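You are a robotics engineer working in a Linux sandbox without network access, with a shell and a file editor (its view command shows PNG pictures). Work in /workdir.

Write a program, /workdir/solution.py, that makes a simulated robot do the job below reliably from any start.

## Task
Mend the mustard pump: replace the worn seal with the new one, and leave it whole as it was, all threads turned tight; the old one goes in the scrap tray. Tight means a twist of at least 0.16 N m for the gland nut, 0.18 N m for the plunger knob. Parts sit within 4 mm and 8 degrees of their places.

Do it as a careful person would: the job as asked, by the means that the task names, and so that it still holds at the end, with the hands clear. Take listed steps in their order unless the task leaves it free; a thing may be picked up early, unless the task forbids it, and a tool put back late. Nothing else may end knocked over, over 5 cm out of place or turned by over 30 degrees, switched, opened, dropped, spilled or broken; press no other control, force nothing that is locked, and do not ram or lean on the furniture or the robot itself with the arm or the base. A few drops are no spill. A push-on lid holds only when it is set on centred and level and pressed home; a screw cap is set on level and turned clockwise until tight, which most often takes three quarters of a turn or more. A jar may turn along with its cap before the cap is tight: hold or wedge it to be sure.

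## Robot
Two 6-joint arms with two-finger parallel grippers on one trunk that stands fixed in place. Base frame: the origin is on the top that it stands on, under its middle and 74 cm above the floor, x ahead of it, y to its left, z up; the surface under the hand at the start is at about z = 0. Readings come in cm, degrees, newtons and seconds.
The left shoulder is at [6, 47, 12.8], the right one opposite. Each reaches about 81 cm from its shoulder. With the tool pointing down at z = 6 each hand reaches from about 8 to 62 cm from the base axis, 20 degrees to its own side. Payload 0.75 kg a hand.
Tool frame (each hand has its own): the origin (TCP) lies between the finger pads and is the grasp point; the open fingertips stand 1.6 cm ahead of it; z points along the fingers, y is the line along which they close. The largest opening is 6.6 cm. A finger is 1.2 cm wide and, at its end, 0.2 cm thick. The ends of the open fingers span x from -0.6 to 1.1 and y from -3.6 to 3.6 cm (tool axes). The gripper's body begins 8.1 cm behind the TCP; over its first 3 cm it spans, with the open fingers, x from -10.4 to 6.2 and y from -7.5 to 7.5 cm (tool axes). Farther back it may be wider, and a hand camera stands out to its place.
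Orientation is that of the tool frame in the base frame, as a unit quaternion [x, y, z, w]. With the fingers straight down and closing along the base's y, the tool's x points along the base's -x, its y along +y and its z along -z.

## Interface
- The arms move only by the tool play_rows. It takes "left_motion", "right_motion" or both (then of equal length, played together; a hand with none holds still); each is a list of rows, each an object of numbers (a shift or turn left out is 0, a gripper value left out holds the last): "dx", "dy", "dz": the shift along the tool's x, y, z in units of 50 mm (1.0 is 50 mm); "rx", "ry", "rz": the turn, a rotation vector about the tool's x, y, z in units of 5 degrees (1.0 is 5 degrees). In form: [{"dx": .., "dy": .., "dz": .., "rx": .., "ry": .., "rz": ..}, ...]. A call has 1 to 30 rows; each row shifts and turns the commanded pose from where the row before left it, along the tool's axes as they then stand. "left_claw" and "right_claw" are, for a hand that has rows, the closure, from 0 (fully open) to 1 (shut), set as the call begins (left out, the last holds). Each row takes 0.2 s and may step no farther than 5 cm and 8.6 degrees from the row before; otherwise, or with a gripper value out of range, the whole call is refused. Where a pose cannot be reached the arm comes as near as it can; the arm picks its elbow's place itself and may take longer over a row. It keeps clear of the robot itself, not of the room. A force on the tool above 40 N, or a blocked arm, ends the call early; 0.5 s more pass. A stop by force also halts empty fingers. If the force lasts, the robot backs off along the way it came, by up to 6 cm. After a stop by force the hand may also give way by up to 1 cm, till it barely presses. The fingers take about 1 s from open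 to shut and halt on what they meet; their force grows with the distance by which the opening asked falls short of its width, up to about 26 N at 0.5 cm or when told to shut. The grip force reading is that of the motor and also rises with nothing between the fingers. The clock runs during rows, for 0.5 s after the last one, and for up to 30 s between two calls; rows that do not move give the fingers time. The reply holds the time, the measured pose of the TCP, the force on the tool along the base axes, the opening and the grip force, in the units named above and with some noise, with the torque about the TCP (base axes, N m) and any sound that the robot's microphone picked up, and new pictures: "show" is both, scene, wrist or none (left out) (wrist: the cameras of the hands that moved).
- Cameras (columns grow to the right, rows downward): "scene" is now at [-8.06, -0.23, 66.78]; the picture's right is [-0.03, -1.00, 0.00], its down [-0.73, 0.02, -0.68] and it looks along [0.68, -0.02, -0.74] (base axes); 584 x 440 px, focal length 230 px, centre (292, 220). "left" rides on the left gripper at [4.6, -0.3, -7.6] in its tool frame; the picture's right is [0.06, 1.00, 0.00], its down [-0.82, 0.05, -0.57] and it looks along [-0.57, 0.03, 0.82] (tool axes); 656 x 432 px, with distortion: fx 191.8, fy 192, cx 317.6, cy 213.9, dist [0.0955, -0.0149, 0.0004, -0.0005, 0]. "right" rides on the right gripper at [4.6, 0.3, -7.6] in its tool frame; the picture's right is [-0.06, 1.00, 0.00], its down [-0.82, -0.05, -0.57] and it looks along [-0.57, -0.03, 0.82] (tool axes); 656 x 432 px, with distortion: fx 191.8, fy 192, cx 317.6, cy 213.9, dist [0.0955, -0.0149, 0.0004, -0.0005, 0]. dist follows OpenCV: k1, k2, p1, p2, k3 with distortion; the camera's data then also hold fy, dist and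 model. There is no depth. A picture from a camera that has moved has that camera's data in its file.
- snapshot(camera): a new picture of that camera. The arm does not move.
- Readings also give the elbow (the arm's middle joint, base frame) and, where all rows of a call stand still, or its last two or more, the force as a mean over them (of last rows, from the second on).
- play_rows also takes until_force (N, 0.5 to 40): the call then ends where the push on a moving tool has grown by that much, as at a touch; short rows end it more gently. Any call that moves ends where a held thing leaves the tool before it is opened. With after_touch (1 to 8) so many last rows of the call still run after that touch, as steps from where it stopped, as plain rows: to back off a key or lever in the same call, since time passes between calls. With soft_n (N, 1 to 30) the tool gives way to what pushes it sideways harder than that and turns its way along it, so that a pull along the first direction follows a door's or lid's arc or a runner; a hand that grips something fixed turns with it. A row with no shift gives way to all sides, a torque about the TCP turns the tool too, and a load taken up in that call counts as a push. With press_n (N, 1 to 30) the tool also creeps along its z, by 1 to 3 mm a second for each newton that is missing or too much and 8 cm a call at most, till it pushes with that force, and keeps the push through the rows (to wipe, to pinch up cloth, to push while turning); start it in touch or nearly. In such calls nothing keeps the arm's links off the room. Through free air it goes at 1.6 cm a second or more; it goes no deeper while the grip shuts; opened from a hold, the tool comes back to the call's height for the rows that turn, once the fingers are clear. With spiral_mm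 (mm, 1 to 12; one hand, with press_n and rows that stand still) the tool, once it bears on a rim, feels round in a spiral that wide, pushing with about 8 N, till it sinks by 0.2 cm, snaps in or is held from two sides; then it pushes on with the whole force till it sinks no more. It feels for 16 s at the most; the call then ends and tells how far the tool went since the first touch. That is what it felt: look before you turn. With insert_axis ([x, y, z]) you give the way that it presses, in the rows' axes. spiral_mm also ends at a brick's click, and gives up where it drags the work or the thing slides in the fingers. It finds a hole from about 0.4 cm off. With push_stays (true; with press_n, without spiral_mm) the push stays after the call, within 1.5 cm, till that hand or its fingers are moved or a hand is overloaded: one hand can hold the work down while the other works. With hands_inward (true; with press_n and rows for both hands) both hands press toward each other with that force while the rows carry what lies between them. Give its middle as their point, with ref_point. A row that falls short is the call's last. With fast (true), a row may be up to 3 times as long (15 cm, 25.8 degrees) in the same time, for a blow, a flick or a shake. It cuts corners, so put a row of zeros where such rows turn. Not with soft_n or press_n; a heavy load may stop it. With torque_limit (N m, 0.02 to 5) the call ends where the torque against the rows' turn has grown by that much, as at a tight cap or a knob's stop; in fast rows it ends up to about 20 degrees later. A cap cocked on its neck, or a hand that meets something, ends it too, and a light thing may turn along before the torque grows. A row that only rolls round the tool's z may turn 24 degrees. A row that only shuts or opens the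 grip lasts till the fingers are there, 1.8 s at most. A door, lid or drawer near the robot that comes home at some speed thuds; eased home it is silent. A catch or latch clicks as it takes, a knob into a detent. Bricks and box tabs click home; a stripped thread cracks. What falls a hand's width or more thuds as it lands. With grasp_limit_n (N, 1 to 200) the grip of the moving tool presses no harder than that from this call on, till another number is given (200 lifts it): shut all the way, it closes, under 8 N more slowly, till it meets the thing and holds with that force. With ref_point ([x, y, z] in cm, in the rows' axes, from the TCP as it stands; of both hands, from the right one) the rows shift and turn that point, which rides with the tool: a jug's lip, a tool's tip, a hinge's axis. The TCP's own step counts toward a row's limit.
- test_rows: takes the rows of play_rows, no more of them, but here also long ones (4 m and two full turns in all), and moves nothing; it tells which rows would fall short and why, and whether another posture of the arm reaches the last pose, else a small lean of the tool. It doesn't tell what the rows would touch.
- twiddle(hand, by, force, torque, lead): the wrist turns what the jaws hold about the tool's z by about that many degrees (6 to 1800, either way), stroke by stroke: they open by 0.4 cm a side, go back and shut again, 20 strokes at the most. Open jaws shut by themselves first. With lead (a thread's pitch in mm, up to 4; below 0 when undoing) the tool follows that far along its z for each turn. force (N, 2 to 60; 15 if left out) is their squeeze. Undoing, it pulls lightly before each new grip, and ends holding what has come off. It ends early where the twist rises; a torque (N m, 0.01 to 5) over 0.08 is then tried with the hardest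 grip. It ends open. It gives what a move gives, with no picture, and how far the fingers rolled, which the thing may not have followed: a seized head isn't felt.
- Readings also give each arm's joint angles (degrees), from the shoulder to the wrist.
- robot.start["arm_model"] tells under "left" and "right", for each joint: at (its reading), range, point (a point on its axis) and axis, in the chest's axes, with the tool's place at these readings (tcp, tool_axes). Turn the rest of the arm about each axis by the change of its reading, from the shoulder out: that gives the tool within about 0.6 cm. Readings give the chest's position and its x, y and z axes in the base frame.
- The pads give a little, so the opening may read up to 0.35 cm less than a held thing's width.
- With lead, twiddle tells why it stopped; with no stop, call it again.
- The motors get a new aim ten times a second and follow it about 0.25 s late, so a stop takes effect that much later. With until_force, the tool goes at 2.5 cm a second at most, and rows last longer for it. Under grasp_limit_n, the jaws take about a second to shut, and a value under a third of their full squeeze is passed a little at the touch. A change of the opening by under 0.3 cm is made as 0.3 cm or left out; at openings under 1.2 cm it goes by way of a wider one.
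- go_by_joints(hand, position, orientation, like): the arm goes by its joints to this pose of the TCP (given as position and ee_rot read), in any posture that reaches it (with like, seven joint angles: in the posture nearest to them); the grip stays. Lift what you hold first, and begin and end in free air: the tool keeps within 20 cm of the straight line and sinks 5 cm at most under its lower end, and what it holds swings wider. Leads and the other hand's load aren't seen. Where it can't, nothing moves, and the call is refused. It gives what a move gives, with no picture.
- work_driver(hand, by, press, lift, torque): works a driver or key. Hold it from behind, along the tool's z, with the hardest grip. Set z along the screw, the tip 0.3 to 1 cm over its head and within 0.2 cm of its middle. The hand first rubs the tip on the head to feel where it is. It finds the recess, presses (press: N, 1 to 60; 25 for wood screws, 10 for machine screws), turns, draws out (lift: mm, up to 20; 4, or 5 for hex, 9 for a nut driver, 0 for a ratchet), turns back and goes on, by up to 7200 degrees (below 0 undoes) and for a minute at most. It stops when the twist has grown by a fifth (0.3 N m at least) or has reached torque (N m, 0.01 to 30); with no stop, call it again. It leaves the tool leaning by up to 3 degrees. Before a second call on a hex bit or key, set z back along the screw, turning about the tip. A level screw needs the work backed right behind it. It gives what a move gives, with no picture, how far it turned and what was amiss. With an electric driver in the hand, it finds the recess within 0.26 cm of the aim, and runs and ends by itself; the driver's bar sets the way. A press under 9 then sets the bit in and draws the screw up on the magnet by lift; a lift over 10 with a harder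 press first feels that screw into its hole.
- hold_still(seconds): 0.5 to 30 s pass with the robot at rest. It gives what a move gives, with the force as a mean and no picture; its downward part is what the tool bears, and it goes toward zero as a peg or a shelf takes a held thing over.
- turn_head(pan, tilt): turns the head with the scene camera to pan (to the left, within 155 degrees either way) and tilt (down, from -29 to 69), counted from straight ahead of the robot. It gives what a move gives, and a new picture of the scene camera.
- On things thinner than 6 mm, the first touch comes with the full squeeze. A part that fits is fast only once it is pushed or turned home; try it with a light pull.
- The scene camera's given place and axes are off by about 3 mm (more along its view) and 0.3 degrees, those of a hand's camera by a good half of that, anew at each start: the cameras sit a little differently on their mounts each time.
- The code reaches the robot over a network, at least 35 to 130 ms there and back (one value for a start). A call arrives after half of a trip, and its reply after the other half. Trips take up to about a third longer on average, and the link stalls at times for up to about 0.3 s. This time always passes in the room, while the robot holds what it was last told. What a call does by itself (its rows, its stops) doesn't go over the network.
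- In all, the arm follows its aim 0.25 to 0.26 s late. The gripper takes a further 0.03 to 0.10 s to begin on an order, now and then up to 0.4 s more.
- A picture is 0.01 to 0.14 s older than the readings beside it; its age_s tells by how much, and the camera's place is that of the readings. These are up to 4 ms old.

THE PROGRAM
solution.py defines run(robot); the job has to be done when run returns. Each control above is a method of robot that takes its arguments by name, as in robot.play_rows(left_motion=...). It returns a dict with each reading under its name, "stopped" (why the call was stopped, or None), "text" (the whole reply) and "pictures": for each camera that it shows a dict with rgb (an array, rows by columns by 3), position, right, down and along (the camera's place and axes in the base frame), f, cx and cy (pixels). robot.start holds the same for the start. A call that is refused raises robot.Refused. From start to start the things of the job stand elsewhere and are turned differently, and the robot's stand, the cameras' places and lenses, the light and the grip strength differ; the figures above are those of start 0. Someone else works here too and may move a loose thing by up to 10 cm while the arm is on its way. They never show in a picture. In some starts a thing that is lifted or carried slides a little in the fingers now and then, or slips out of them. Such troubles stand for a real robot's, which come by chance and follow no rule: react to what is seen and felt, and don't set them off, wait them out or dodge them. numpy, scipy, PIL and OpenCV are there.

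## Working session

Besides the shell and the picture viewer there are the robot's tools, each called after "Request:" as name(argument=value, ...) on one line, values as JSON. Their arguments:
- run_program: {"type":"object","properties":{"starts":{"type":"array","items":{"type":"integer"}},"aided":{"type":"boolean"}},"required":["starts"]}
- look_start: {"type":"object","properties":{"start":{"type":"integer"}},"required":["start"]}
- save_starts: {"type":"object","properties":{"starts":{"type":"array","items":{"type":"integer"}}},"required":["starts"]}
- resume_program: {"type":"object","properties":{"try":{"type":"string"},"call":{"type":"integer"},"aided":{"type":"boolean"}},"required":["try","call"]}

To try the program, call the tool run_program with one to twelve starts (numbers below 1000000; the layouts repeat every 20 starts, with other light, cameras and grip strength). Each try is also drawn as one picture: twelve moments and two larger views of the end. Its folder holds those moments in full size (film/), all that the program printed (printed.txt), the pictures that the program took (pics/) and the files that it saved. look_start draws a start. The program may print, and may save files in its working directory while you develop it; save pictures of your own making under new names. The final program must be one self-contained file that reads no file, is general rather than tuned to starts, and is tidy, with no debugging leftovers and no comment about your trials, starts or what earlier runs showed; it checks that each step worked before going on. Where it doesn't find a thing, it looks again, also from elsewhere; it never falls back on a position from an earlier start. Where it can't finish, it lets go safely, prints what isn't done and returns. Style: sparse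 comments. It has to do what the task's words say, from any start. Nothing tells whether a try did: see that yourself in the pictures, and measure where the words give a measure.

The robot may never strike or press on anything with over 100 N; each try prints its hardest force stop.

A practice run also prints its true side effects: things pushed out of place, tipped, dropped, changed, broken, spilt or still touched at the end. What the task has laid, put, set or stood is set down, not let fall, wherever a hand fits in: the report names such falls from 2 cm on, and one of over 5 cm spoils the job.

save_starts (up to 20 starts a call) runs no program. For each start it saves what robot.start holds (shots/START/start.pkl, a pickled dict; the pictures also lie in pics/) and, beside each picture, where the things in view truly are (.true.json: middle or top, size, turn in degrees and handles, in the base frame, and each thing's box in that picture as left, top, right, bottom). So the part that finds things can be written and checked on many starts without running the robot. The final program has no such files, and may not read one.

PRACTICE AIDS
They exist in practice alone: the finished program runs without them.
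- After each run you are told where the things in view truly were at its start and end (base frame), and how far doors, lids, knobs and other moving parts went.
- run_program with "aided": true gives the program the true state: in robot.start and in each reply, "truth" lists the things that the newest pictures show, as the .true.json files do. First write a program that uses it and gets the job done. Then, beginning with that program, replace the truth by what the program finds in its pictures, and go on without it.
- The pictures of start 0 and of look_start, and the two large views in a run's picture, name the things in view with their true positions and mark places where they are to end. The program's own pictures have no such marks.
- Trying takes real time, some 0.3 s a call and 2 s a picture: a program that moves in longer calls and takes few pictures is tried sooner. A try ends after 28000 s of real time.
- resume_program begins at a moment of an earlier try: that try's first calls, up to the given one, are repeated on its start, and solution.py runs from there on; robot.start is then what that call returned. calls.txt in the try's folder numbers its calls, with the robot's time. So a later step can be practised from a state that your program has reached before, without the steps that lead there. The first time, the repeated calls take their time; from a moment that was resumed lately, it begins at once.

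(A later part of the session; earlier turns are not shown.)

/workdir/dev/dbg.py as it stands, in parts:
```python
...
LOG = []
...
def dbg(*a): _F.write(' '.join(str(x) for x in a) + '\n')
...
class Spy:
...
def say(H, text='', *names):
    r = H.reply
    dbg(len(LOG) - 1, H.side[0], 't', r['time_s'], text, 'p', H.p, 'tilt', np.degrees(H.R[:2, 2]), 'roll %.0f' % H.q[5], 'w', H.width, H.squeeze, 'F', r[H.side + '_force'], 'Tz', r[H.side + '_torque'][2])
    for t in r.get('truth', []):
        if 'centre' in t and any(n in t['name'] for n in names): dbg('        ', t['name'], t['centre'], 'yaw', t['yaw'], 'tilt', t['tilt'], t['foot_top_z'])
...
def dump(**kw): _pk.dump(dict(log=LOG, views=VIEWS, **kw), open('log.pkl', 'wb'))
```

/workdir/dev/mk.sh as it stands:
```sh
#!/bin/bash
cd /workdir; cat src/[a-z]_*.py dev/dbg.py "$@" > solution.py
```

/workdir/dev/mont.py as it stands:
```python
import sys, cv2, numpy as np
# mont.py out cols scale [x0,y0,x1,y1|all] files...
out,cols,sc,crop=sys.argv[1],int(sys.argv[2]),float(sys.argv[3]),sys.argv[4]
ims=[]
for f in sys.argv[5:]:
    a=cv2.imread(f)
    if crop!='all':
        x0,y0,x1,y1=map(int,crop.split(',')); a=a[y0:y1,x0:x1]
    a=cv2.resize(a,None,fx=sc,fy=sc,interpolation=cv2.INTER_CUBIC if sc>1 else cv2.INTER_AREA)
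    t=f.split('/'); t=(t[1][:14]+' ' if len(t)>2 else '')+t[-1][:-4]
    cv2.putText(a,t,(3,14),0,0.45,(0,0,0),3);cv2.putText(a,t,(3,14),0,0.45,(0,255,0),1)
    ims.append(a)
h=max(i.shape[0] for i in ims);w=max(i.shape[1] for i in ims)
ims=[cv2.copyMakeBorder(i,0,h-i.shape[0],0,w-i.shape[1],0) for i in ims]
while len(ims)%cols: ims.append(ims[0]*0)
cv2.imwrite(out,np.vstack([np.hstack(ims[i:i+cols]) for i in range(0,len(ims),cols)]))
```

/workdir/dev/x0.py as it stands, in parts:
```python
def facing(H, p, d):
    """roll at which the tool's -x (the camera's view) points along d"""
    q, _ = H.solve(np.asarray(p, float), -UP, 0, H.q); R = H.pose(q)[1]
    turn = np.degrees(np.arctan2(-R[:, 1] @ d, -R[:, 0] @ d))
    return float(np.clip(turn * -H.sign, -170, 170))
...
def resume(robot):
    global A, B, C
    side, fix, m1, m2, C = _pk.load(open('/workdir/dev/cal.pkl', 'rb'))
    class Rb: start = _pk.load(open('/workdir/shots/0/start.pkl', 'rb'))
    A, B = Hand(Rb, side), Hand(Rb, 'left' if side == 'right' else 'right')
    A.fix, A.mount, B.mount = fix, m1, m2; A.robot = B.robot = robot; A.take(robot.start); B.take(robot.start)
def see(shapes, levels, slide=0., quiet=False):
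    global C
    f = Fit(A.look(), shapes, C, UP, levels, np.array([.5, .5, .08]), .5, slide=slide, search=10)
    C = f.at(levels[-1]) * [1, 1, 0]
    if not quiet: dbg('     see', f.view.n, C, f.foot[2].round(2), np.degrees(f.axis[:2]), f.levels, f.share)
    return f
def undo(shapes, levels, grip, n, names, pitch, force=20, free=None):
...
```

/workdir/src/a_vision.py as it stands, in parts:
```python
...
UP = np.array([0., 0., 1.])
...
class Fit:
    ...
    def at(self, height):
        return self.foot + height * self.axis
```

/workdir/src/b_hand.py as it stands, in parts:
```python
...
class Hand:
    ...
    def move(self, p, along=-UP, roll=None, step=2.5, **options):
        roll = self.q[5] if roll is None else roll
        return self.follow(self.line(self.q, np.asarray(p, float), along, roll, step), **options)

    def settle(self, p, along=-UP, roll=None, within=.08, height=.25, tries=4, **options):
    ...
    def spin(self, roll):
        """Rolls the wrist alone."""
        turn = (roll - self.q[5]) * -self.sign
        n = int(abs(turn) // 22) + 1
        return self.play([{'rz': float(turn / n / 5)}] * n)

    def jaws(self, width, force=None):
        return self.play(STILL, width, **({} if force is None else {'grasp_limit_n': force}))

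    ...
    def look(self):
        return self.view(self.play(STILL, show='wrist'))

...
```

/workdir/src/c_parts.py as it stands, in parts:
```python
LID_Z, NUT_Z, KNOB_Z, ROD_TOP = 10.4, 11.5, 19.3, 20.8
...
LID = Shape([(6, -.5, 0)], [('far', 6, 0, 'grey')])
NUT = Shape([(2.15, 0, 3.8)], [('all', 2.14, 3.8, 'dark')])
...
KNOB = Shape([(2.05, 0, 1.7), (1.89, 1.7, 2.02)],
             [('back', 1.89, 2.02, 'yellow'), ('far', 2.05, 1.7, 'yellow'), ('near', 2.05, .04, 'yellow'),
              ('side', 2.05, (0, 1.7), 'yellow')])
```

```bash
cd /workdir; cut -c1-170 runs/016*/dbg.txt
```

```text
cal [-0.09 -1.13  0.74  2.49 -1.99 -0.02 -0.01  0.01 -0.01 -0.18 -0.04 -0.12] [24.48 -7.99  0.  ] [array([1.  , 0.79, 0.82, 1.  ]), array([1.  , 0.84, 0.85, 0.  ]), array
     see 14 [24.46 -8.    0.  ] -0.0 [-0.17 -0.02] [10.4 11.5 19.3] [0.94 0.94 1.  ]
19 r t 38.2 height 3.0 p [24.51 -8.06 22.27] tilt [ 0.1  -0.31] roll 120 w 4.15 5.3 F [1.7, 3.0, -1.0] Tz -0.01
     see 20 [24.49 -7.98  0.  ] 0.02 [-0.09 -0.05] [10.4 11.5 19.3] [0.88 0.86 0.93]
26 r t 45.0 height 2.1 p [24.46 -7.87 21.44] tilt [-0.02  0.12] roll 120 w 4.12 8.4 F [5.3, 8.6, 0.1] Tz 0.03
     see 27 [24.52 -7.97  0.  ] 0.01 [0.1  0.07] [10.4 11.5 19.3] [0.87 0.92 0.94]
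31 r t 50.7 height 1.8 p [24.55 -8.05 21.1 ] tilt [ 0.   -0.09] roll 120 w 4.15 5.4 F [3.4, 7.1, -0.6] Tz 0.0
     see 32 [24.49 -7.98  0.  ] 0.02 [0. 0.] [10.4 11.5 19.3] [0.89 0.83 0.92]
38 r t 58.3 height 1.0 p [24.55 -8.04 20.34] tilt [-0.13  0.11] roll 120 w 4.12 6.9 F [1.8, 3.7, -0.4] Tz 0.03
     see 39 [24.51 -7.98  0.  ] 0.01 [-0.04 -0.04] [10.4 11.5 19.3] [0.9  0.88 0.91]
42 r t 63.0 height 0.4 p [24.51 -7.98 19.73] tilt [0.37 0.19] roll 120 w 3.84 6.5 F [2.2, 4.5, 2.2] Tz -0.01
     see 43 [24.53 -8.    0.  ] 0.02 [ 0.04 -0.1 ] [10.4 11.5 19.3] [0.82 0.81 0.97]
49 r t 70.1 height -0.2 p [24.51 -7.95 19.14] tilt [-0.12 -0.15] roll 120 w 3.69 6.7 F [3.5, 7.2, -0.3] Tz 0.03
     see 50 [24.53 -8.    0.  ] 0.02 [ 0.04 -0.12] [10.4 11.5 19.3] [0.89 0.73 0.82]
     see 54 [24.52 -7.98  0.  ] 0.07 [-0.15 -0.11] [10.4  11.5  19.22] [0.9  0.88 0.78]
55 r t 75.5 err [ 0.02 -0.03 -0.07] p [24.53 -8.01 20.42] tilt [-0.01 -0.16] roll 150 w 5.39 0.1 F [3.5, 9.7, 0.4] Tz 0.02
56 r t 76.9 grip p [24.5  -7.98 20.55] tilt [0.09 0.11] roll 150 w 4.09 19.7 F [3.5, 8.8, 0.0] Tz -0.01
57 r t 80.4 turned p [24.5  -7.99 20.64] tilt [0.01 0.23] roll -149 w 4.09 19.1 F [0.3, -0.8, -2.9] Tz -0.06
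         plunger knob [24.5, -8.0, 20.5] yaw -151.0 tilt 0 [19.4, 21.5]
         mustard pump [22.3, -8.0, 10.4] yaw -90.0 tilt 0 [0.0, 20.8]
     see 60 [24.51 -8.    0.  ] 0.05 [-0.19 -0.  ] [10.4  11.5  19.34] [0.89 0.92 0.71]
64 r t 89.0 err [ 0.01  0.08 -0.3 ] p [24.51 -7.92 20.3 ] tilt [-0.28 -0.27] roll 150 w 5.27 0.1 F [1.4, 3.1, -4.1] Tz 0.02
65 r t 90.5 grip p [24.49 -7.92 20.32] tilt [ 0.05 -0.47] roll 150 w 4.0 19.8 F [2.6, 6.1, -0.5] Tz -0.03
66 r t 94.1 turned p [24.58 -7.96 20.42] tilt [ 0.05 -0.31] roll -149 w 4.0 19.5 F [2.9, 5.7, -1.4] Tz -0.06
         plunger knob [24.5, -8.0, 20.6] yaw 147.0 tilt 0 [19.5, 21.6]
         mustard pump [22.2, -8.1, 10.4] yaw -90.0 tilt 0 [0.0, 20.8]
     see 69 [24.5  -8.04  0.  ] 0.05 [-0.18 -0.04] [10.4  11.5  19.44] [0.96 0.92 0.73]
72 r t 101.9 err [-0.01 -0.02 -0.05] p [24.48 -8.05 20.64] tilt [-0.31 -0.05] roll 150 w 5.3 0.1 F [0.6, -0.1, -4.2] Tz -0.02
73 r t 103.1 grip p [24.5  -8.06 20.68] tilt [-0.27  0.  ] roll 150 w 4.06 19.1 F [0.7, -0.1, -3.9] Tz 0.0
74 r t 106.7 turned p [24.49 -8.03 20.78] tilt [-0.09  0.05] roll -149 w 4.03 18.4 F [-1.7, -2.4, -3.9] Tz 0.01
         plunger knob [24.5, -8.0, 20.7] yaw 85.0 tilt 0 [19.6, 21.7]
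         mustard pump [22.2, -8.1, 10.4] yaw -90.0 tilt 0 [0.0, 20.8]
     see 77 [24.48 -8.03  0.  ] 0.06 [-0.15  0.  ] [10.4  11.5  19.54] [0.96 0.88 0.71]
81 r t 115.3 err [-0.03 -0.04  0.03] p [24.44 -8.07 20.82] tilt [-0.03  0.09] roll 150 w 5.33 0.0 F [-1.7, -4.5, -2.8] Tz -0.04
82 r t 116.5 grip p [24.48 -7.92 20.84] tilt [0.13 0.5 ] roll 150 w 4.03 19.3 F [-0.5, -0.9, -0.4] Tz 0.02
83 r t 120.2 turned p [24.59 -7.96 20.93] tilt [0.05 0.32] roll -150 w 4.0 18.8 F [-3.4, -7.1, -8.3] Tz -0.06
         plunger knob [24.5, -8.0, 20.8] yaw 24.0 tilt 0 [19.7, 21.8]
         mustard pump [22.2, -8.1, 10.4] yaw -90.0 tilt 0 [0.0, 20.8]
     see 86 [24.49 -8.03  0.  ] 0.06 [-0.16  0.03] [10.4  11.5  19.64] [0.94 0.81 0.73]
90 r t 128.7 err [ 0.08 -0.06 -0.09] p [24.57 -8.09 20.8 ] tilt [-0.02  0.06] roll 150 w 5.3 0.0 F [1.7, 2.3, 0.5] Tz 0.01
91 r t 130.1 grip p [24.47 -8.03 20.82] tilt [-0.02  0.11] roll 150 w 4.03 19.6 F [-2.5, -4.4, 0.3] Tz 0.06
92 r t 133.8 turned p [24.47 -8.02 20.91] tilt [0.13 0.02] roll -149 w 4.0 18.3 F [-5.5, -11.4, -3.5] Tz -0.01
         plunger knob [24.5, -8.0, 20.9] yaw -38.0 tilt 0 [19.8, 22.0]
         mustard pump [22.2, -8.1, 10.4] yaw -90.0 tilt 0 [0.0, 20.8]
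     see 95 [24.51 -8.02  0.  ] 0.08 [-0.19 -0.03] [10.4  11.5  19.75] [0.94 0.85 0.69]
99 r t 142.5 err [-0.07 -0.02 -0.08] p [24.44 -8.04 20.94] tilt [-0.05 -0.03] roll 150 w 5.3 0.0 F [-2.3, -6.2, -1.8] Tz 0.0
100 r t 143.9 grip p [24.47 -7.94 20.92] tilt [0.05 0.21] roll 150 w 4.0 17.9 F [-3.9, -10.4, 0.1] Tz -0.05
101 r t 147.4 turned p [24.59 -7.94 21.  ] tilt [-0.01  0.16] roll -150 w 4.0 18.4 F [-2.5, -3.8, 0.7] Tz -0.03
         plunger knob [24.5, -8.0, 21.0] yaw -98.0 tilt 0 [20.0, 22.1]
         mustard pump [22.2, -8.1, 10.4] yaw -90.0 tilt 0 [0.0, 20.8]
     see 104 [24.49 -8.03  0.  ] 0.06 [-0.09 -0.07] [10.4  11.5  19.84] [0.9  0.85 0.68]
108 r t 155.9 err [ 0.01  0.04 -0.06] p [24.5  -8.   21.04] tilt [ 0.   -0.09] roll 150 w 5.3 0.1 F [1.7, 4.3, 0.0] Tz -0.05
109 r t 157.3 grip p [24.49 -7.93 21.05] tilt [0.03 0.11] roll 150 w 4.0 19.0 F [2.5, 7.2, 0.0] Tz 0.03
110 r t 160.8 turned p [24.53 -8.   21.15] tilt [0.01 0.06] roll -149 w 4.0 19.3 F [1.1, 1.3, -4.4] Tz -0.01
         plunger knob [24.5, -8.1, 21.1] yaw -160.0 tilt 0 [20.1, 22.2]
         mustard pump [22.2, -8.1, 10.4] yaw -89.0 tilt 0 [0.0, 20.8]
     see 113 [24.5  -8.04  0.  ] 0.03 [-0.1   0.05] [10.4  11.5  19.94] [0.96 0.83 0.73]
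117 r t 169.3 err [-0.09 -0.01  0.06] p [24.41 -8.05 21.23] tilt [-0.25  0.02] roll 150 w 5.3 0.0 F [2.5, 6.3, 1.4] Tz -0.02
118 r t 170.7 grip p [24.48 -8.11 21.23] tilt [ 0.08 -0.17] roll 150 w 3.97 18.9 F [3.1, 9.3, 6.0] Tz -0.03
119 r t 174.2 turned p [24.44 -8.06 21.29] tilt [ 0.16 -0.09] roll -150 w 3.97 18.3 F [1.4, 3.0, 0.4] Tz 0.01
         plunger knob [24.5, -8.0, 21.1] yaw 140.0 tilt 0 [20.1, 22.2]
         mustard pump [22.2, -8.1, 10.4] yaw -89.0 tilt 0 [0.0, 20.8]
     see 122 [24.52 -8.01  0.  ] 0.06 [0.04 0.09] [10.4  11.5  19.97] [0.96 0.88 0.73]
125 r t 181.8 err [0.04 0.03 0.24] p [24.56 -7.98 21.48] tilt [0.16 0.25] roll 150 w 5.27 0.2 F [-4.5, -11.6, -3.7] Tz 0.0
126 r t 183.3 grip p [24.52 -7.95 21.48] tilt [0.09 0.3 ] roll 150 w 3.97 18.6 F [-2.2, -6.1, 0.2] Tz 0.02
127 r t 187.0 turned p [24.57 -7.94 21.49] tilt [-0.07  0.13] roll -150 w 3.97 19.1 F [2.2, 2.2, 5.0] Tz -0.01
         plunger knob [24.5, -8.0, 21.1] yaw 80.0 tilt 0 [20.1, 22.2]
         mustard pump [22.2, -8.1, 10.4] yaw -89.0 tilt 0 [0.0, 20.8]
     see 130 [24.51 -8.05  0.  ] 0.09 [-0.08  0.16] [10.4  11.5  19.96] [0.96 0.83 0.73]
134 r t 195.5 err [-0.04  0.   -0.14] p [24.47 -8.04 21.12] tilt [-0.18 -0.26] roll 150 w 5.27 0.1 F [-1.6, 0.5, -4.0] Tz 0.02
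135 r t 196.9 grip p [24.54 -7.97 21.21] tilt [-0.15  0.09] roll 150 w 3.97 18.5 F [-0.2, 0.3, -0.8] Tz -0.06
136 r t 200.4 turned p [24.53 -7.93 21.48] tilt [-0.09  0.28] roll -150 w 3.97 19.1 F [1.8, 5.1, 0.7] Tz 0.02
         plunger knob [24.5, -8.0, 21.4] yaw 19.0 tilt 0 [20.4, 22.5]
         mustard pump [22.2, -8.1, 10.4] yaw -89.0 tilt 0 [0.0, 20.8]
     see 139 [24.47 -8.02  0.  ] 0.06 [-0.34 -0.04] [10.4  11.5  19.99] [0.93 0.88 0.74]
143 r t 209.1 err [ 0.02 -0.06 -0.13] p [24.48 -8.08 21.12] tilt [-0.01 -0.13] roll 150 w 5.27 0.1 F [0.5, 4.1, 1.0] Tz -0.01
144 r t 210.5 grip p [24.53 -8.07 21.15] tilt [-0.28  0.08] roll 150 w 3.97 18.9 F [-0.5, -3.3, 0.1] Tz 0.03
145 r t 214.1 turned p [24.5  -8.01 21.39] tilt [-0.16  0.18] roll -150 w 3.97 18.5 F [-0.3, 0.9, -1.7] Tz -0.04
         plunger knob [24.5, -8.0, 21.4] yaw -42.0 tilt 0 [20.3, 22.5]
         mustard pump [22.2, -8.1, 10.4] yaw -89.0 tilt 0 [0.0, 20.8]
```

```bash
cd /workdir && cat > dev/x2.py <<'E'
def lift_off(z, names):
    A.move(C + UP * z, step=.7); say(A, 'lifted', *names); A.look()
def park(xy, z, names):
    xy = np.array([*xy, 0.]); roll = facing(A, xy + 10 * UP, C - xy)
    A.move(xy + UP * A.p[2]); A.move(xy + UP * (z + 3), roll=roll); A.look()
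    A.settle(xy + UP * (z + .5), step=1); A.move(xy + UP * (z - .1), step=.3); say(A, 'down', *names); A.look()
    A.jaws(6.6); A.look(); A.move(xy + UP * (z + 4)); A.look(); say(A, 'parked', *names); A.move(xy + UP * 24)
def run(robot):
    robot = Spy(robot); resume(robot)
    A.spin(0)
    f = see([LID, NUT, KNOB], [LID_Z, NUT_Z, 20.05])
    A.settle(f.at(20.05 + 1.8)); A.jaws(0, 20); say(A, 'grip')
    lift_off(24.2, ('knob', 'pump')); park((12, -22), 1.8, ('knob',))
    A.move(C + UP * 24, roll=0); see([LID, NUT], [LID_Z, NUT_Z])
    A.settle(C + UP * 19); see([LID, NUT], [LID_Z, NUT_Z]); A.settle(C + UP * 18.); A.jaws(0, 15); say(A, 'grip'); A.look()
    lift_off(24.8, ('spring', 'pump')); park((18, -25), 2.7, ('spring',))
    A.move(C + UP * 24, roll=0); see([LID, NUT], [LID_Z, NUT_Z])
    A.settle(C + UP * 18); see([LID, NUT], [LID_Z, NUT_Z])
    A.settle(C + UP * 14.5); see([LID, NUT], [LID_Z, NUT_Z])
    undo([LID, NUT], [LID_Z, NUT_Z], 3., 5, ('gland', 'pump'), .2)
    dump()
E
dev/mk.sh dev/x0.py dev/x2.py
```

```text
(no output)
```

Request:
resume_program(try="016_start3", call=146, aided=true)

```text
start 3: the program ran to its end; ended at 346 s after 97 calls; force stops 0; side effects: none; picture: runs/017_start3/film.png
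truly, at the start (base frame, cm): new seal middle [38.2, -7.8, 0.5], turned 36.0 degrees; return spring middle [24.5, -8.0, 17.3], turned -90.0 degrees; gland nut middle [24.5, -8.0, 13.4], turned -90.0 degrees; plunger knob middle [24.5, -8.0, 20.4], turned -90.0 degrees; scrap tray top [21.5, 20.0, 0.4], turned -90.0 degrees; mustard pump middle [22.3, -8.0, 10.4], turned -90.0 degrees; peg board middle [21.5, -32.0, 0.8], turned -90.0 degrees; leaflet middle [52.4, -36.6, 13.3], turned -104.0 degrees
truly, at the end (base frame, cm): new seal middle [38.2, -7.8, 0.5], turned 36.0 degrees; guide bush middle [24.3, -8.2, 14.3], turned -88.0 degrees; return spring middle [17.8, -25.0, 2.0], turned -84.0 degrees; gland nut middle [24.3, -8.1, 14.2], turned -44.0 degrees; plunger knob middle [13.5, -27.3, 1.1], turned -28.0 degrees; scrap tray top [21.5, 20.0, 0.4], turned -90.0 degrees; mustard pump middle [22.1, -8.2, 10.4], turned -88.0 degrees; peg board middle [21.5, -32.0, 0.8], turned -90.0 degrees; scrap tray middle [21.5, 20.0, 1.3], turned -90.0 degrees; leaflet middle [52.4, -36.6, 13.3], turned -104.0 degrees
```

```bash
cd /workdir; cut -c1-150 runs/017*/dbg.txt; ls runs/017*/pics | grep png | tr '\n' ' '
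```

```text
     see 2 [24.49 -8.04  0.  ] 0.0 [-0.14  0.03] [10.4  11.5  20.05] [0.9  0.88 0.84]
7 r t 222.5 grip p [24.43 -8.06 22.09] tilt [-0.07  0.09] roll -0 w 4.0 19.1 F [-2.8, -7.6, -0.6] Tz 0.01
8 r t 223.9 lifted p [24.53 -8.   23.91] tilt [ 0.13 -0.25] roll -0 w 4.0 19.8 F [-5.3, -12.6, -6.5] Tz -0.01
         plunger knob [24.6, -8.0, 23.1] yaw -42.0 tilt 1 [22.0, 24.2]
         mustard pump [22.2, -8.1, 10.4] yaw -89.0 tilt 0 [0.0, 20.8]
   ! 10 play_rows stopped in row 8 (right hand): the held thing left the tool; the commanded pose is now the measured one heard: thud | stopped in row
15 r t 233.7 down p [ 12.02 -21.97   1.72] tilt [0.   0.19] roll 28 w 0.0 25.8 F [-1.5, -1.1, 13.2] Tz -0.03
         plunger knob [12.3, -24.9, 1.1] yaw -14.0 tilt 0 [0.0, 2.1]
20 r t 238.7 parked p [ 12.46 -22.2    6.17] tilt [ 0.42 -0.11] roll 28 w 6.57 0.1 F [-0.8, -0.2, -5.2] Tz 0.05
         plunger knob [13.5, -27.3, 1.1] yaw -28.0 tilt 0 [0.0, 2.1]
     see 23 [24.5  -8.03  0.  ] 0.05 [-0.24  0.28] [10.4 11.5] [0.94 0.7 ]
     see 28 [24.51 -8.02  0.  ] 0.07 [-0.19  0.19] [10.4 11.5] [0.8 0.7]
31 r t 252.9 grip p [24.53 -8.13 18.17] tilt [-0.3  -0.22] roll -0 w 2.08 16.5 F [0.6, 0.2, -0.4] Tz -0.01
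33 r t 256.3 lifted p [24.46 -8.13 24.03] tilt [-0.16 -0.57] roll -0 w 2.08 16.1 F [-4.4, -11.4, -5.5] Tz -0.02
         return spring [24.5, -8.1, 23.2] yaw -89.0 tilt 0 [21.2, 25.2]
         mustard pump [22.2, -8.1, 10.4] yaw -89.0 tilt 0 [0.0, 20.8]
40 r t 265.4 down p [ 18.05 -25.02   2.64] tilt [ 0.09 -0.09] roll -8 w 2.08 16.0 F [0.2, 0.2, 10.0] Tz 0.04
         return spring [17.8, -25.0, 2.0] yaw -84.0 tilt 0 [0.0, 4.0]
45 r t 270.2 parked p [ 18.23 -24.74   7.48] tilt [0.38 0.66] roll -8 w 6.6 0.0 F [1.1, 0.6, -7.3] Tz 0.01
         return spring [17.8, -25.0, 2.0] yaw -84.0 tilt 0 [0.0, 4.0]
     see 48 [24.48 -8.03  0.  ] 0.05 [-0.25  0.39] [10.4 11.5] [0.95 0.9 ]
     see 52 [24.53 -8.03  0.  ] 0.13 [-0.08  0.35] [10.4 11.5] [0.84 0.83]
     see 55 [24.55 -7.99  0.  ] 0.2 [-0.03  0.09] [10.4 11.5] [0.75 0.78]
     see 57 [24.54 -7.99  0.  ] 0.05 [-0.22 -0.03] [10.4  11.65] [0.79 0.67]
61 r t 287.5 err [ 0.06 -0.06  0.08] p [24.58 -8.04 14.78] tilt [ 0.04 -0.01] roll 150 w 6.6 0.1 F [0.6, -0.3, 2.1] Tz -0.01
62 r t 289.1 grip p [24.54 -8.07 14.76] tilt [-0.01 -0.14] roll 150 w 4.31 18.7 F [0.0, -1.8, 0.5] Tz 0.02
63 r t 292.7 turned p [24.48 -8.03 14.89] tilt [-0.24 -0.14] roll -149 w 4.19 18.3 F [4.5, 5.3, 6.5] Tz -0.06
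         gland nut [24.5, -8.0, 13.6] yaw -162.0 tilt 0 [11.7, 15.5]
         mustard pump [22.2, -8.1, 10.4] yaw -89.0 tilt 0 [0.0, 20.8]
     see 66 [24.54 -8.01  0.  ] 0.02 [-0.15 -0.18] [10.4  11.84] [0.78 0.75]
70 r t 301.3 err [-0.01 -0.02 -0.14] p [24.52 -8.04 14.72] tilt [-0.1  -0.13] roll 150 w 5.49 0.0 F [-0.3, -1.7, -3.3] Tz 0.03
71 r t 302.7 grip p [24.54 -8.05 14.75] tilt [-0.23 -0.11] roll 150 w 4.19 19.2 F [0.2, -0.8, -1.0] Tz -0.04
72 r t 306.2 turned p [24.45 -8.04 14.89] tilt [-0.31 -0.19] roll -150 w 4.19 19.3 F [0.0, 1.4, 0.0] Tz -0.05
         gland nut [24.4, -8.0, 13.7] yaw 138.0 tilt 0 [11.8, 15.7]
         mustard pump [22.2, -8.1, 10.4] yaw -89.0 tilt 0 [0.0, 20.8]
     see 75 [24.51 -8.02  0.  ] 0.05 [-0.2  -0.08] [10.4  11.98] [0.81 0.68]
79 r t 314.9 err [ 0.08  0.02 -0.13] p [24.58 -8.01 14.9 ] tilt [ 0.16 -0.01] roll 150 w 5.49 0.1 F [3.4, 7.8, -0.7] Tz 0.08
80 r t 316.2 grip p [24.49 -8.07 14.9 ] tilt [-0.24 -0.08] roll 150 w 4.19 18.6 F [3.5, 5.6, 0.9] Tz 0.03
81 r t 319.8 turned p [24.32 -8.12 15.09] tilt [-0.38 -0.34] roll -149 w 4.19 19.3 F [2.8, 7.6, -0.2] Tz -0.01
         gland nut [24.3, -8.1, 13.9] yaw 78.0 tilt 0 [12.0, 15.8]
         mustard pump [22.1, -8.2, 10.4] yaw -88.0 tilt 0 [0.0, 20.8]
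     see 84 [24.37 -8.03  0.  ] 0.05 [-0.24  1.3 ] [10.4  12.22] [0.8  0.69]
88 r t 328.7 err [-0.03 -0.06  0.04] p [24.33 -8.02 15.31] tilt [-0.06 -0.16] roll 150 w 5.49 0.1 F [0.6, 2.0, -3.1] Tz 0.03
89 r t 329.9 grip p [24.36 -8.07 15.3 ] tilt [-0.16 -0.14] roll 150 w 4.19 18.7 F [3.3, 7.7, -0.4] Tz 0.03
90 r t 333.5 turned p [24.39 -8.1  15.45] tilt [-0.07 -0.12] roll -149 w 4.19 18.9 F [0.8, 1.0, -2.3] Tz -0.01
         gland nut [24.3, -8.1, 14.1] yaw 17.0 tilt 0 [12.2, 16.0]
         mustard pump [22.1, -8.2, 10.4] yaw -88.0 tilt 0 [0.0, 20.8]
     see 93 [24.38 -8.1   0.  ] 0.02 [-0.15 -0.19] [10.4  12.32] [0.83 0.71]
94 r t 339.4 err [-0.01  0.02  0.03] p [24.37 -8.09 15.36] tilt [-0.04  0.06] roll 150 w 5.49 0.0 F [2.6, 7.5, 0.9] Tz 0.01
95 r t 340.8 grip p [24.36 -7.98 15.28] tilt [0.12 0.35] roll 150 w 4.19 18.7 F [2.5, 6.7, 0.0] Tz 0.06
96 r t 344.4 turned p [24.43 -8.07 15.44] tilt [-0.01  0.26] roll -149 w 4.19 19.5 F [-3.6, -8.5, -8.2] Tz 0.0
         gland nut [24.3, -8.2, 14.3] yaw -44.0 tilt 0 [12.3, 16.2]
         mustard pump [22.1, -8.2, 10.4] yaw -88.0 tilt 0 [0.0, 20.8]
179_right.png 186_right.png 190_right.png 194_right.png 196_right.png 198_right.png 202_right.png 207_right.png 211_right.png 214_right.png 217_right.png 221_right.png 224_right.png 226_right.png 229_right.png 233_right.png 236_right.png 239_right.png 248_right.png 258_right.png 268_right.png 278_right.png 
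```

```bash
cd /workdir; python3 dev/mont.py /tmp/m.png 4 1.5 190,0,450,300 $(for i in 179 186 190 198 202 207 211 214 217 221 224 226 229 233 236 278; do echo runs/017_start3/pics/${i}_right.png; done)
```

```text
(no output)
```

View /tmp/m.png

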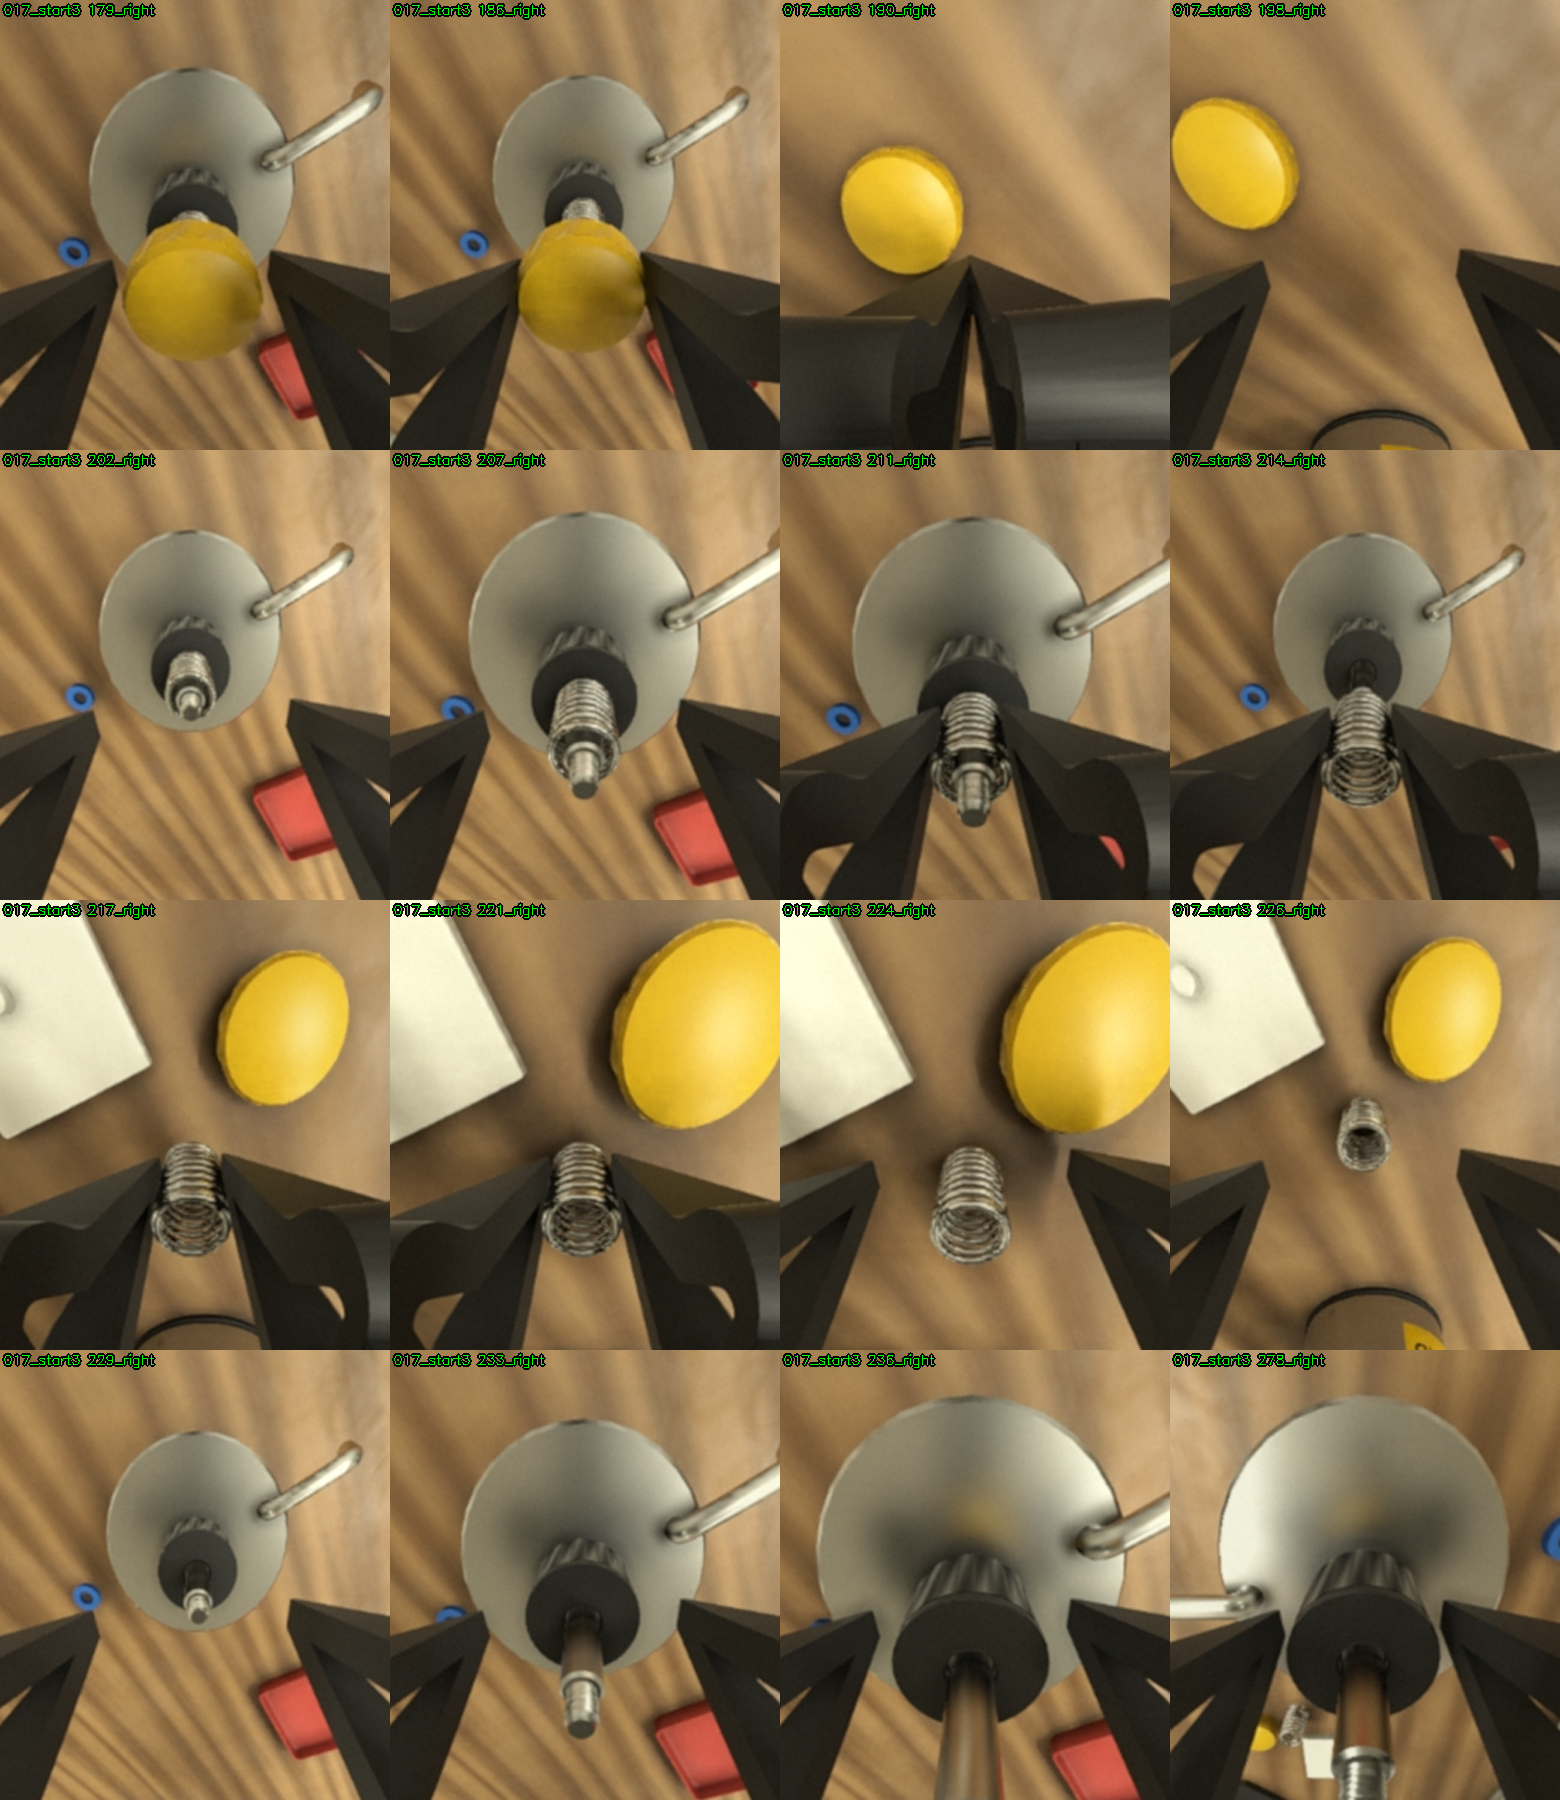

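```bash
cd /workdir && cat > dev/x3.py <<'E'
def run(robot):
    robot = Spy(robot); resume(robot)
    A.spin(0)
    f = see([LID, NUT, KNOB], [LID_Z, NUT_Z, 20.05])
    A.settle(f.at(20.05 + 1.4) - .3 * A.R[:, 0]); A.jaws(0, 20); say(A, 'grip')
    A.settle(A.p * [1, 1, 0] + 24 * UP, step=.7); say(A, 'lifted', 'knob'); A.look()
    robot.hold_still(seconds=8); A.look(); say(A, 'waited', 'knob')
    p0 = A.p.copy()
    for t in (.2, .4, .6, .8, 1):
        A.move(p0 + (np.array([12, -22, 24]) - p0) * t); A.look(); say(A, 'carry', 'knob')
    A.move([12, -22, 5]); A.look(); say(A, 'carry', 'knob')
    dump()
E
dev/mk.sh dev/x0.py dev/x3.py
```

```text
(no output)
```

Request:
resume_program(try="016_start3", call=146, aided=true)

```text
start 3: the program ran to its end; ended at 244 s after 21 calls; force stops 0; side effects: pump knob is still touched; picture: runs/018_start3/film.png
truly, at the start (base frame, cm): new seal middle [38.2, -7.8, 0.5], turned 36.0 degrees; return spring middle [24.5, -8.0, 17.3], turned -90.0 degrees; gland nut middle [24.5, -8.0, 13.4], turned -90.0 degrees; plunger knob middle [24.5, -8.0, 20.4], turned -90.0 degrees; scrap tray top [21.5, 20.0, 0.4], turned -90.0 degrees; mustard pump middle [22.3, -8.0, 10.4], turned -90.0 degrees; peg board middle [21.5, -32.0, 0.8], turned -90.0 degrees; leaflet middle [52.4, -36.6, 13.3], turned -104.0 degrees
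truly, at the end (base frame, cm): new seal middle [38.2, -7.8, 0.5], turned 36.0 degrees; return spring middle [24.5, -8.1, 17.3], turned -89.0 degrees; gland nut middle [24.5, -8.0, 13.4], turned -89.0 degrees; plunger knob middle [11.7, -22.1, 4.4], turned -30.0 degrees; scrap tray top [21.5, 20.0, 0.4], turned -90.0 degrees; peg board middle [21.5, -32.0, 0.8], turned -90.0 degrees; mustard pump middle [22.2, -8.1, 10.4], turned -89.0 degrees; scrap tray middle [21.5, 20.0, 1.3], turned -90.0 degrees; leaflet middle [52.4, -36.6, 13.3], turned -104.0 degrees
```

```bash
cd /workdir; cut -c1-150 runs/018*/dbg.txt
```

```text
     see 2 [24.49 -8.02  0.  ] -0.0 [-0.18  0.02] [10.4  11.5  20.05] [0.9  0.88 0.79]
5 r t 220.9 grip p [24.63 -7.7  21.46] tilt [-0.08  0.02] roll -0 w 4.0 18.7 F [-3.1, -6.9, -0.4] Tz -0.04
6 r t 222.3 lifted p [24.66 -7.74 24.04] tilt [-0.09 -0.42] roll -0 w 4.0 19.0 F [-4.1, -8.9, -4.6] Tz 0.01
         plunger knob [24.5, -8.1, 23.7] yaw -43.0 tilt 0 [22.6, 24.8]
9 r t 232.5 waited p [24.66 -7.71 24.04] tilt [ 0.03 -0.41] roll -0 w 4.0 19.8 F [-0.8, -3.1, -0.3] Tz 0.04
         plunger knob [24.5, -8.0, 23.7] yaw -42.0 tilt 0 [22.6, 24.8]
11 r t 234.2 carry p [ 22.05 -10.7   24.22] tilt [0.13 0.25] roll 0 w 4.0 18.7 F [6.2, 13.5, 4.9] Tz 0.01
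         plunger knob [21.9, -11.0, 23.9] yaw -41.0 tilt 0 [22.9, 25.0]
13 r t 236.0 carry p [ 19.33 -13.5   24.55] tilt [0.14 0.64] roll 0 w 4.0 19.0 F [4.6, 10.1, 3.9] Tz 0.03
         plunger knob [19.2, -13.7, 24.3] yaw -39.0 tilt 1 [23.3, 25.4]
15 r t 237.8 carry p [ 16.78 -16.3   24.56] tilt [0.48 0.65] roll 1 w 4.0 18.8 F [4.2, 9.7, 5.0] Tz -0.01
         plunger knob [16.5, -16.5, 24.4] yaw -37.0 tilt 1 [23.3, 25.5]
17 r t 239.6 carry p [ 14.35 -19.27  24.2 ] tilt [0.34 0.4 ] roll 1 w 4.0 19.3 F [3.1, 9.3, 2.6] Tz 0.06
         plunger knob [14.1, -19.4, 24.1] yaw -34.0 tilt 1 [23.0, 25.2]
19 r t 241.3 carry p [ 11.81 -22.36  24.19] tilt [-0.08  0.49] roll 0 w 4.0 18.5 F [1.9, 8.2, 4.2] Tz 0.0
         plunger knob [11.5, -22.5, 24.0] yaw -30.0 tilt 1 [22.9, 25.1]
21 r t 244.3 carry p [ 12.15 -21.92   4.74] tilt [ 0.53 -0.15] roll 1 w 4.0 19.2 F [-1.0, -1.1, 2.3] Tz 0.02
         plunger knob [11.7, -22.1, 4.4] yaw -30.0 tilt 1 [3.3, 5.5]
```

```bash
cd /workdir && tail -2 runs/017*/calls.txt | cut -c1-200; cat > dev/x3.py <<'E'
def park(xy, z, names):
    xy = np.array([*xy, 0.]); roll = facing(A, xy + 10 * UP, C - xy)
    A.move(xy + UP * A.p[2]); A.move(xy + UP * (z + 3), roll=roll); A.look()
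    A.settle(xy + UP * (z + .5), step=1); A.move(xy + UP * (z - .1), step=.3); say(A, 'down', *names); A.look()
    A.jaws(6.6); A.look(); A.move(xy + UP * (z + 4)); A.look(); say(A, 'parked', *names); A.move(xy + UP * 24)
def run(robot):
    robot = Spy(robot); resume(robot)
    z = undo([LID, NUT], [LID_Z, 12.35], 2.6, 4, ('gland', 'pump', 'bush'), .2)
    A.spin(0); f = see([LID, NUT], [LID_Z, z], [0, .3]); z = f.levels[1]
    A.settle(f.at(z + 2.2)); A.jaws(0, 20); say(A, 'grip')
    for h in (1.5, 4, 7, 9.5):
        A.move(C + UP * (z + 2.2 + h), step=.7); A.look(); say(A, 'lift', 'gland', 'pump', 'bush', 'worn')
    A.settle(C + UP * 24.4); A.look(); say(A, 'lift', 'gland', 'pump', 'bush', 'worn')
    park((8, -19), 2.2, ('gland',))
    for d, z in ((12, 24), (9, 19), (10, 16)):
        p = C + [0, -d, z]; A.move(p, roll=facing(A, p, C - p)); A.look()
    A.move(A.p * [1, 1, 0] + 24 * UP); A.move(C + 24 * UP, roll=0); A.look(); A.settle(C + 18 * UP); A.look()
    dbg([t for t in LOG[-1]['truth'] if 'worn' in t['name'] or 'bush' in t['name']])
    dump()
E
dev/mk.sh dev/x0.py dev/x3.py
```

```text
242 344.4 s play_rows
243 345.8 s play_rows
```

Request:
resume_program(try="017_start3", call=243, aided=true)

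```text
start 3: the program ran to its end; ended at 445 s after 74 calls; force stops 0; side effects: none; picture: runs/019_start3/film.png
truly, at the start (base frame, cm): new seal middle [38.2, -7.8, 0.5], turned 36.0 degrees; return spring middle [24.5, -8.0, 17.3], turned -90.0 degrees; gland nut middle [24.5, -8.0, 13.4], turned -90.0 degrees; plunger knob middle [24.5, -8.0, 20.4], turned -90.0 degrees; scrap tray top [21.5, 20.0, 0.4], turned -90.0 degrees; mustard pump middle [22.3, -8.0, 10.4], turned -90.0 degrees; peg board middle [21.5, -32.0, 0.8], turned -90.0 degrees; leaflet middle [52.4, -36.6, 13.3], turned -104.0 degrees
truly, at the end (base frame, cm): new seal middle [38.2, -7.8, 0.5], turned 36.0 degrees; guide bush middle [23.7, -8.4, 14.3], turned -60.0 degrees; return spring middle [18.1, -23.8, 2.0], turned -79.0 degrees; gland nut middle [7.9, -17.9, 1.9], turned -80.0 degrees; plunger knob middle [11.8, -22.3, 1.1], turned -55.0 degrees; worn seal middle [23.7, -8.5, 13.2], turned -62.0 degrees; scrap tray top [21.5, 20.0, 0.4], turned -90.0 degrees; mustard pump middle [21.7, -9.5, 10.4], turned -61.0 degrees; peg board middle [21.5, -32.0, 0.8], turned -90.0 degrees; scrap tray middle [21.5, 20.0, 1.3], turned -90.0 degrees; leaflet middle [52.4, -36.6, 13.3], turned -104.0 degrees
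```

```bash
cd /workdir; grep -v " err \| grip " runs/019*/dbg.txt | cut -c1-400 | sed 's/ F \[.*//'; ls runs/019*/pics | grep png | tr '\n' ' '
```

```text
     see 2 [23.77 -8.31  0.  ] 0.05 [-0.23  1.2 ] [10.4  12.46] [0.88 0.71]
5 r t 355.1 turned p [23.88 -8.34 15.26] tilt [0.35 0.15] roll -149 w 4.22 18.9
         guide bush [23.7, -8.4, 14.3] yaw -60.0 tilt 0 [13.7, 14.9]
         gland nut [23.7, -8.4, 14.3] yaw 133.0 tilt 0 [12.4, 16.3]
         mustard pump [21.7, -9.5, 10.4] yaw -61.0 tilt 0 [0.0, 20.8]
     see 8 [23.76 -8.38  0.  ] 0.04 [-0.1  -0.05] [10.4  12.58] [0.81 0.63]
12 r t 367.0 turned p [23.73 -8.41 15.4 ] tilt [ 0.06 -0.09] roll -149 w 4.22 19.1
         guide bush [23.7, -8.4, 14.3] yaw -60.0 tilt 0 [13.7, 14.9]
         gland nut [23.7, -8.4, 14.5] yaw 73.0 tilt 0 [12.6, 16.4]
         mustard pump [21.7, -9.5, 10.4] yaw -61.0 tilt 0 [0.0, 20.8]
     see 15 [23.77 -8.39  0.  ] 0.05 [-0.09 -0.28] [10.4  12.73] [0.84 0.74]
18 r t 378.5 turned p [23.73 -8.46 15.44] tilt [-0.71  0.07] roll -149 w 4.22 18.2
         guide bush [23.7, -8.4, 14.3] yaw -60.0 tilt 0 [13.7, 14.9]
         gland nut [23.7, -8.5, 14.6] yaw 14.0 tilt 1 [12.7, 16.6]
         mustard pump [21.7, -9.5, 10.4] yaw -61.0 tilt 0 [0.0, 20.8]
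     see 21 [23.75 -8.34  0.  ] 0.06 [-0.32  1.11] [10.4  12.93] [0.81 0.69]
26 r t 391.1 turned p [23.87 -8.34 15.74] tilt [-0.02  0.22] roll -150 w 4.22 19.1
         gland nut [23.7, -8.4, 14.6] yaw -46.0 tilt 0 [12.7, 16.6]
         mustard pump [21.7, -9.5, 10.4] yaw -61.0 tilt 0 [0.0, 20.8]
     see 29 [23.75 -8.48  0.  ] 0.09 [-0.89 -1.12] [10.4  12.86] [0.91 0.64]
35 r t 400.7 lift p [23.69 -8.53 16.46] tilt [0.15 0.02] roll -0 w 4.19 19.1
         gland nut [23.8, -8.3, 15.9] yaw -46.0 tilt 0 [14.0, 17.9]
         mustard pump [21.7, -9.5, 10.4] yaw -61.0 tilt 0 [0.0, 20.8]
37 r t 402.8 lift p [23.7  -8.47 19.06] tilt [ 0.34 -0.02] roll 0 w 4.19 18.8
         guide bush [23.7, -8.4, 14.3] yaw -60.0 tilt 0 [13.7, 14.9]
         gland nut [23.8, -8.3, 18.6] yaw -46.0 tilt 1 [16.6, 20.5]
         worn seal [23.7, -8.5, 13.2] yaw -62.0 tilt 0 [12.7, 13.7]
         mustard pump [21.7, -9.5, 10.4] yaw -61.0 tilt 0 [0.0, 20.8]
39 r t 405.2 lift p [23.67 -8.52 21.98] tilt [0.01 0.22] roll 0 w 4.19 18.4
         guide bush [23.7, -8.4, 14.3] yaw -60.0 tilt 0 [13.7, 14.9]
         gland nut [23.8, -8.3, 21.5] yaw -46.0 tilt 1 [19.5, 23.4]
         worn seal [23.7, -8.5, 13.2] yaw -62.0 tilt 0 [12.7, 13.7]
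         mustard pump [21.7, -9.5, 10.4] yaw -61.0 tilt 0 [0.0, 20.8]
41 r t 407.4 lift p [23.75 -8.52 24.49] tilt [-0.   -0.43] roll 0 w 4.19 18.8
         guide bush [23.7, -8.4, 14.3] yaw -60.0 tilt 0 [13.7, 14.9]
         gland nut [23.9, -8.3, 24.0] yaw -46.0 tilt 0 [22.0, 25.9]
         worn seal [23.7, -8.5, 13.2] yaw -62.0 tilt 0 [12.7, 13.7]
         mustard pump [21.7, -9.5, 10.4] yaw -61.0 tilt 0 [0.0, 20.8]
46 r t 411.3 lift p [23.66 -8.42 24.22] tilt [-0.28 -0.13] roll 0 w 4.19 18.7
         guide bush [23.7, -8.4, 14.3] yaw -60.0 tilt 0 [13.7, 14.9]
         gland nut [23.8, -8.2, 23.7] yaw -46.0 tilt 0 [21.8, 25.6]
         worn seal [23.7, -8.5, 13.2] yaw -62.0 tilt 0 [12.7, 13.7]
         mustard pump [21.7, -9.5, 10.4] yaw -61.0 tilt 0 [0.0, 20.8]
54 r t 421.3 down p [  7.93 -18.62   2.57] tilt [0.13 0.91] roll 56 w 4.19 18.7
         gland nut [7.8, -18.3, 2.2] yaw -80.0 tilt 1 [0.2, 4.2]
59 r t 425.9 parked p [  8.13 -19.1    6.37] tilt [-0.19  0.09] roll 53 w 6.6 0.1
         gland nut [7.9, -17.9, 1.9] yaw -80.0 tilt 0 [0.0, 3.8]
[{'name': 'guide bush', 'centre': [23.7, -8.4, 14.3], 'size': [2.5, 2.5, 1.2], 'yaw': -60.0, 'tilt': 0, 'foot_top_z': [13.7, 14.9]}, {'name': 'worn seal', 'centre': [23.7, -8.5, 13.2], 'size': [2.7, 2.7, 1.0], 'yaw': -62.0, 'tilt': 0, 'foot_top_z': [12.7, 13.7]}]
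286_right.png 293_right.png 301_right.png 307_right.png 316_right.png 322_right.png 324_right.png 326_right.png 328_right.png 333_right.png 337_right.png 343_right.png 345_right.png 347_right.png 350_right.png 352_right.png 355_right.png 358_right.png 363_right.png 
```

```bash
cd /workdir; python3 dev/mont.py /tmp/m.png 4 1.5 190,0,450,330 $(for i in 324 326 333 343 347 352 355 363; do echo runs/019_start3/pics/${i}_right.png; done)
```

```text
(no output)
```

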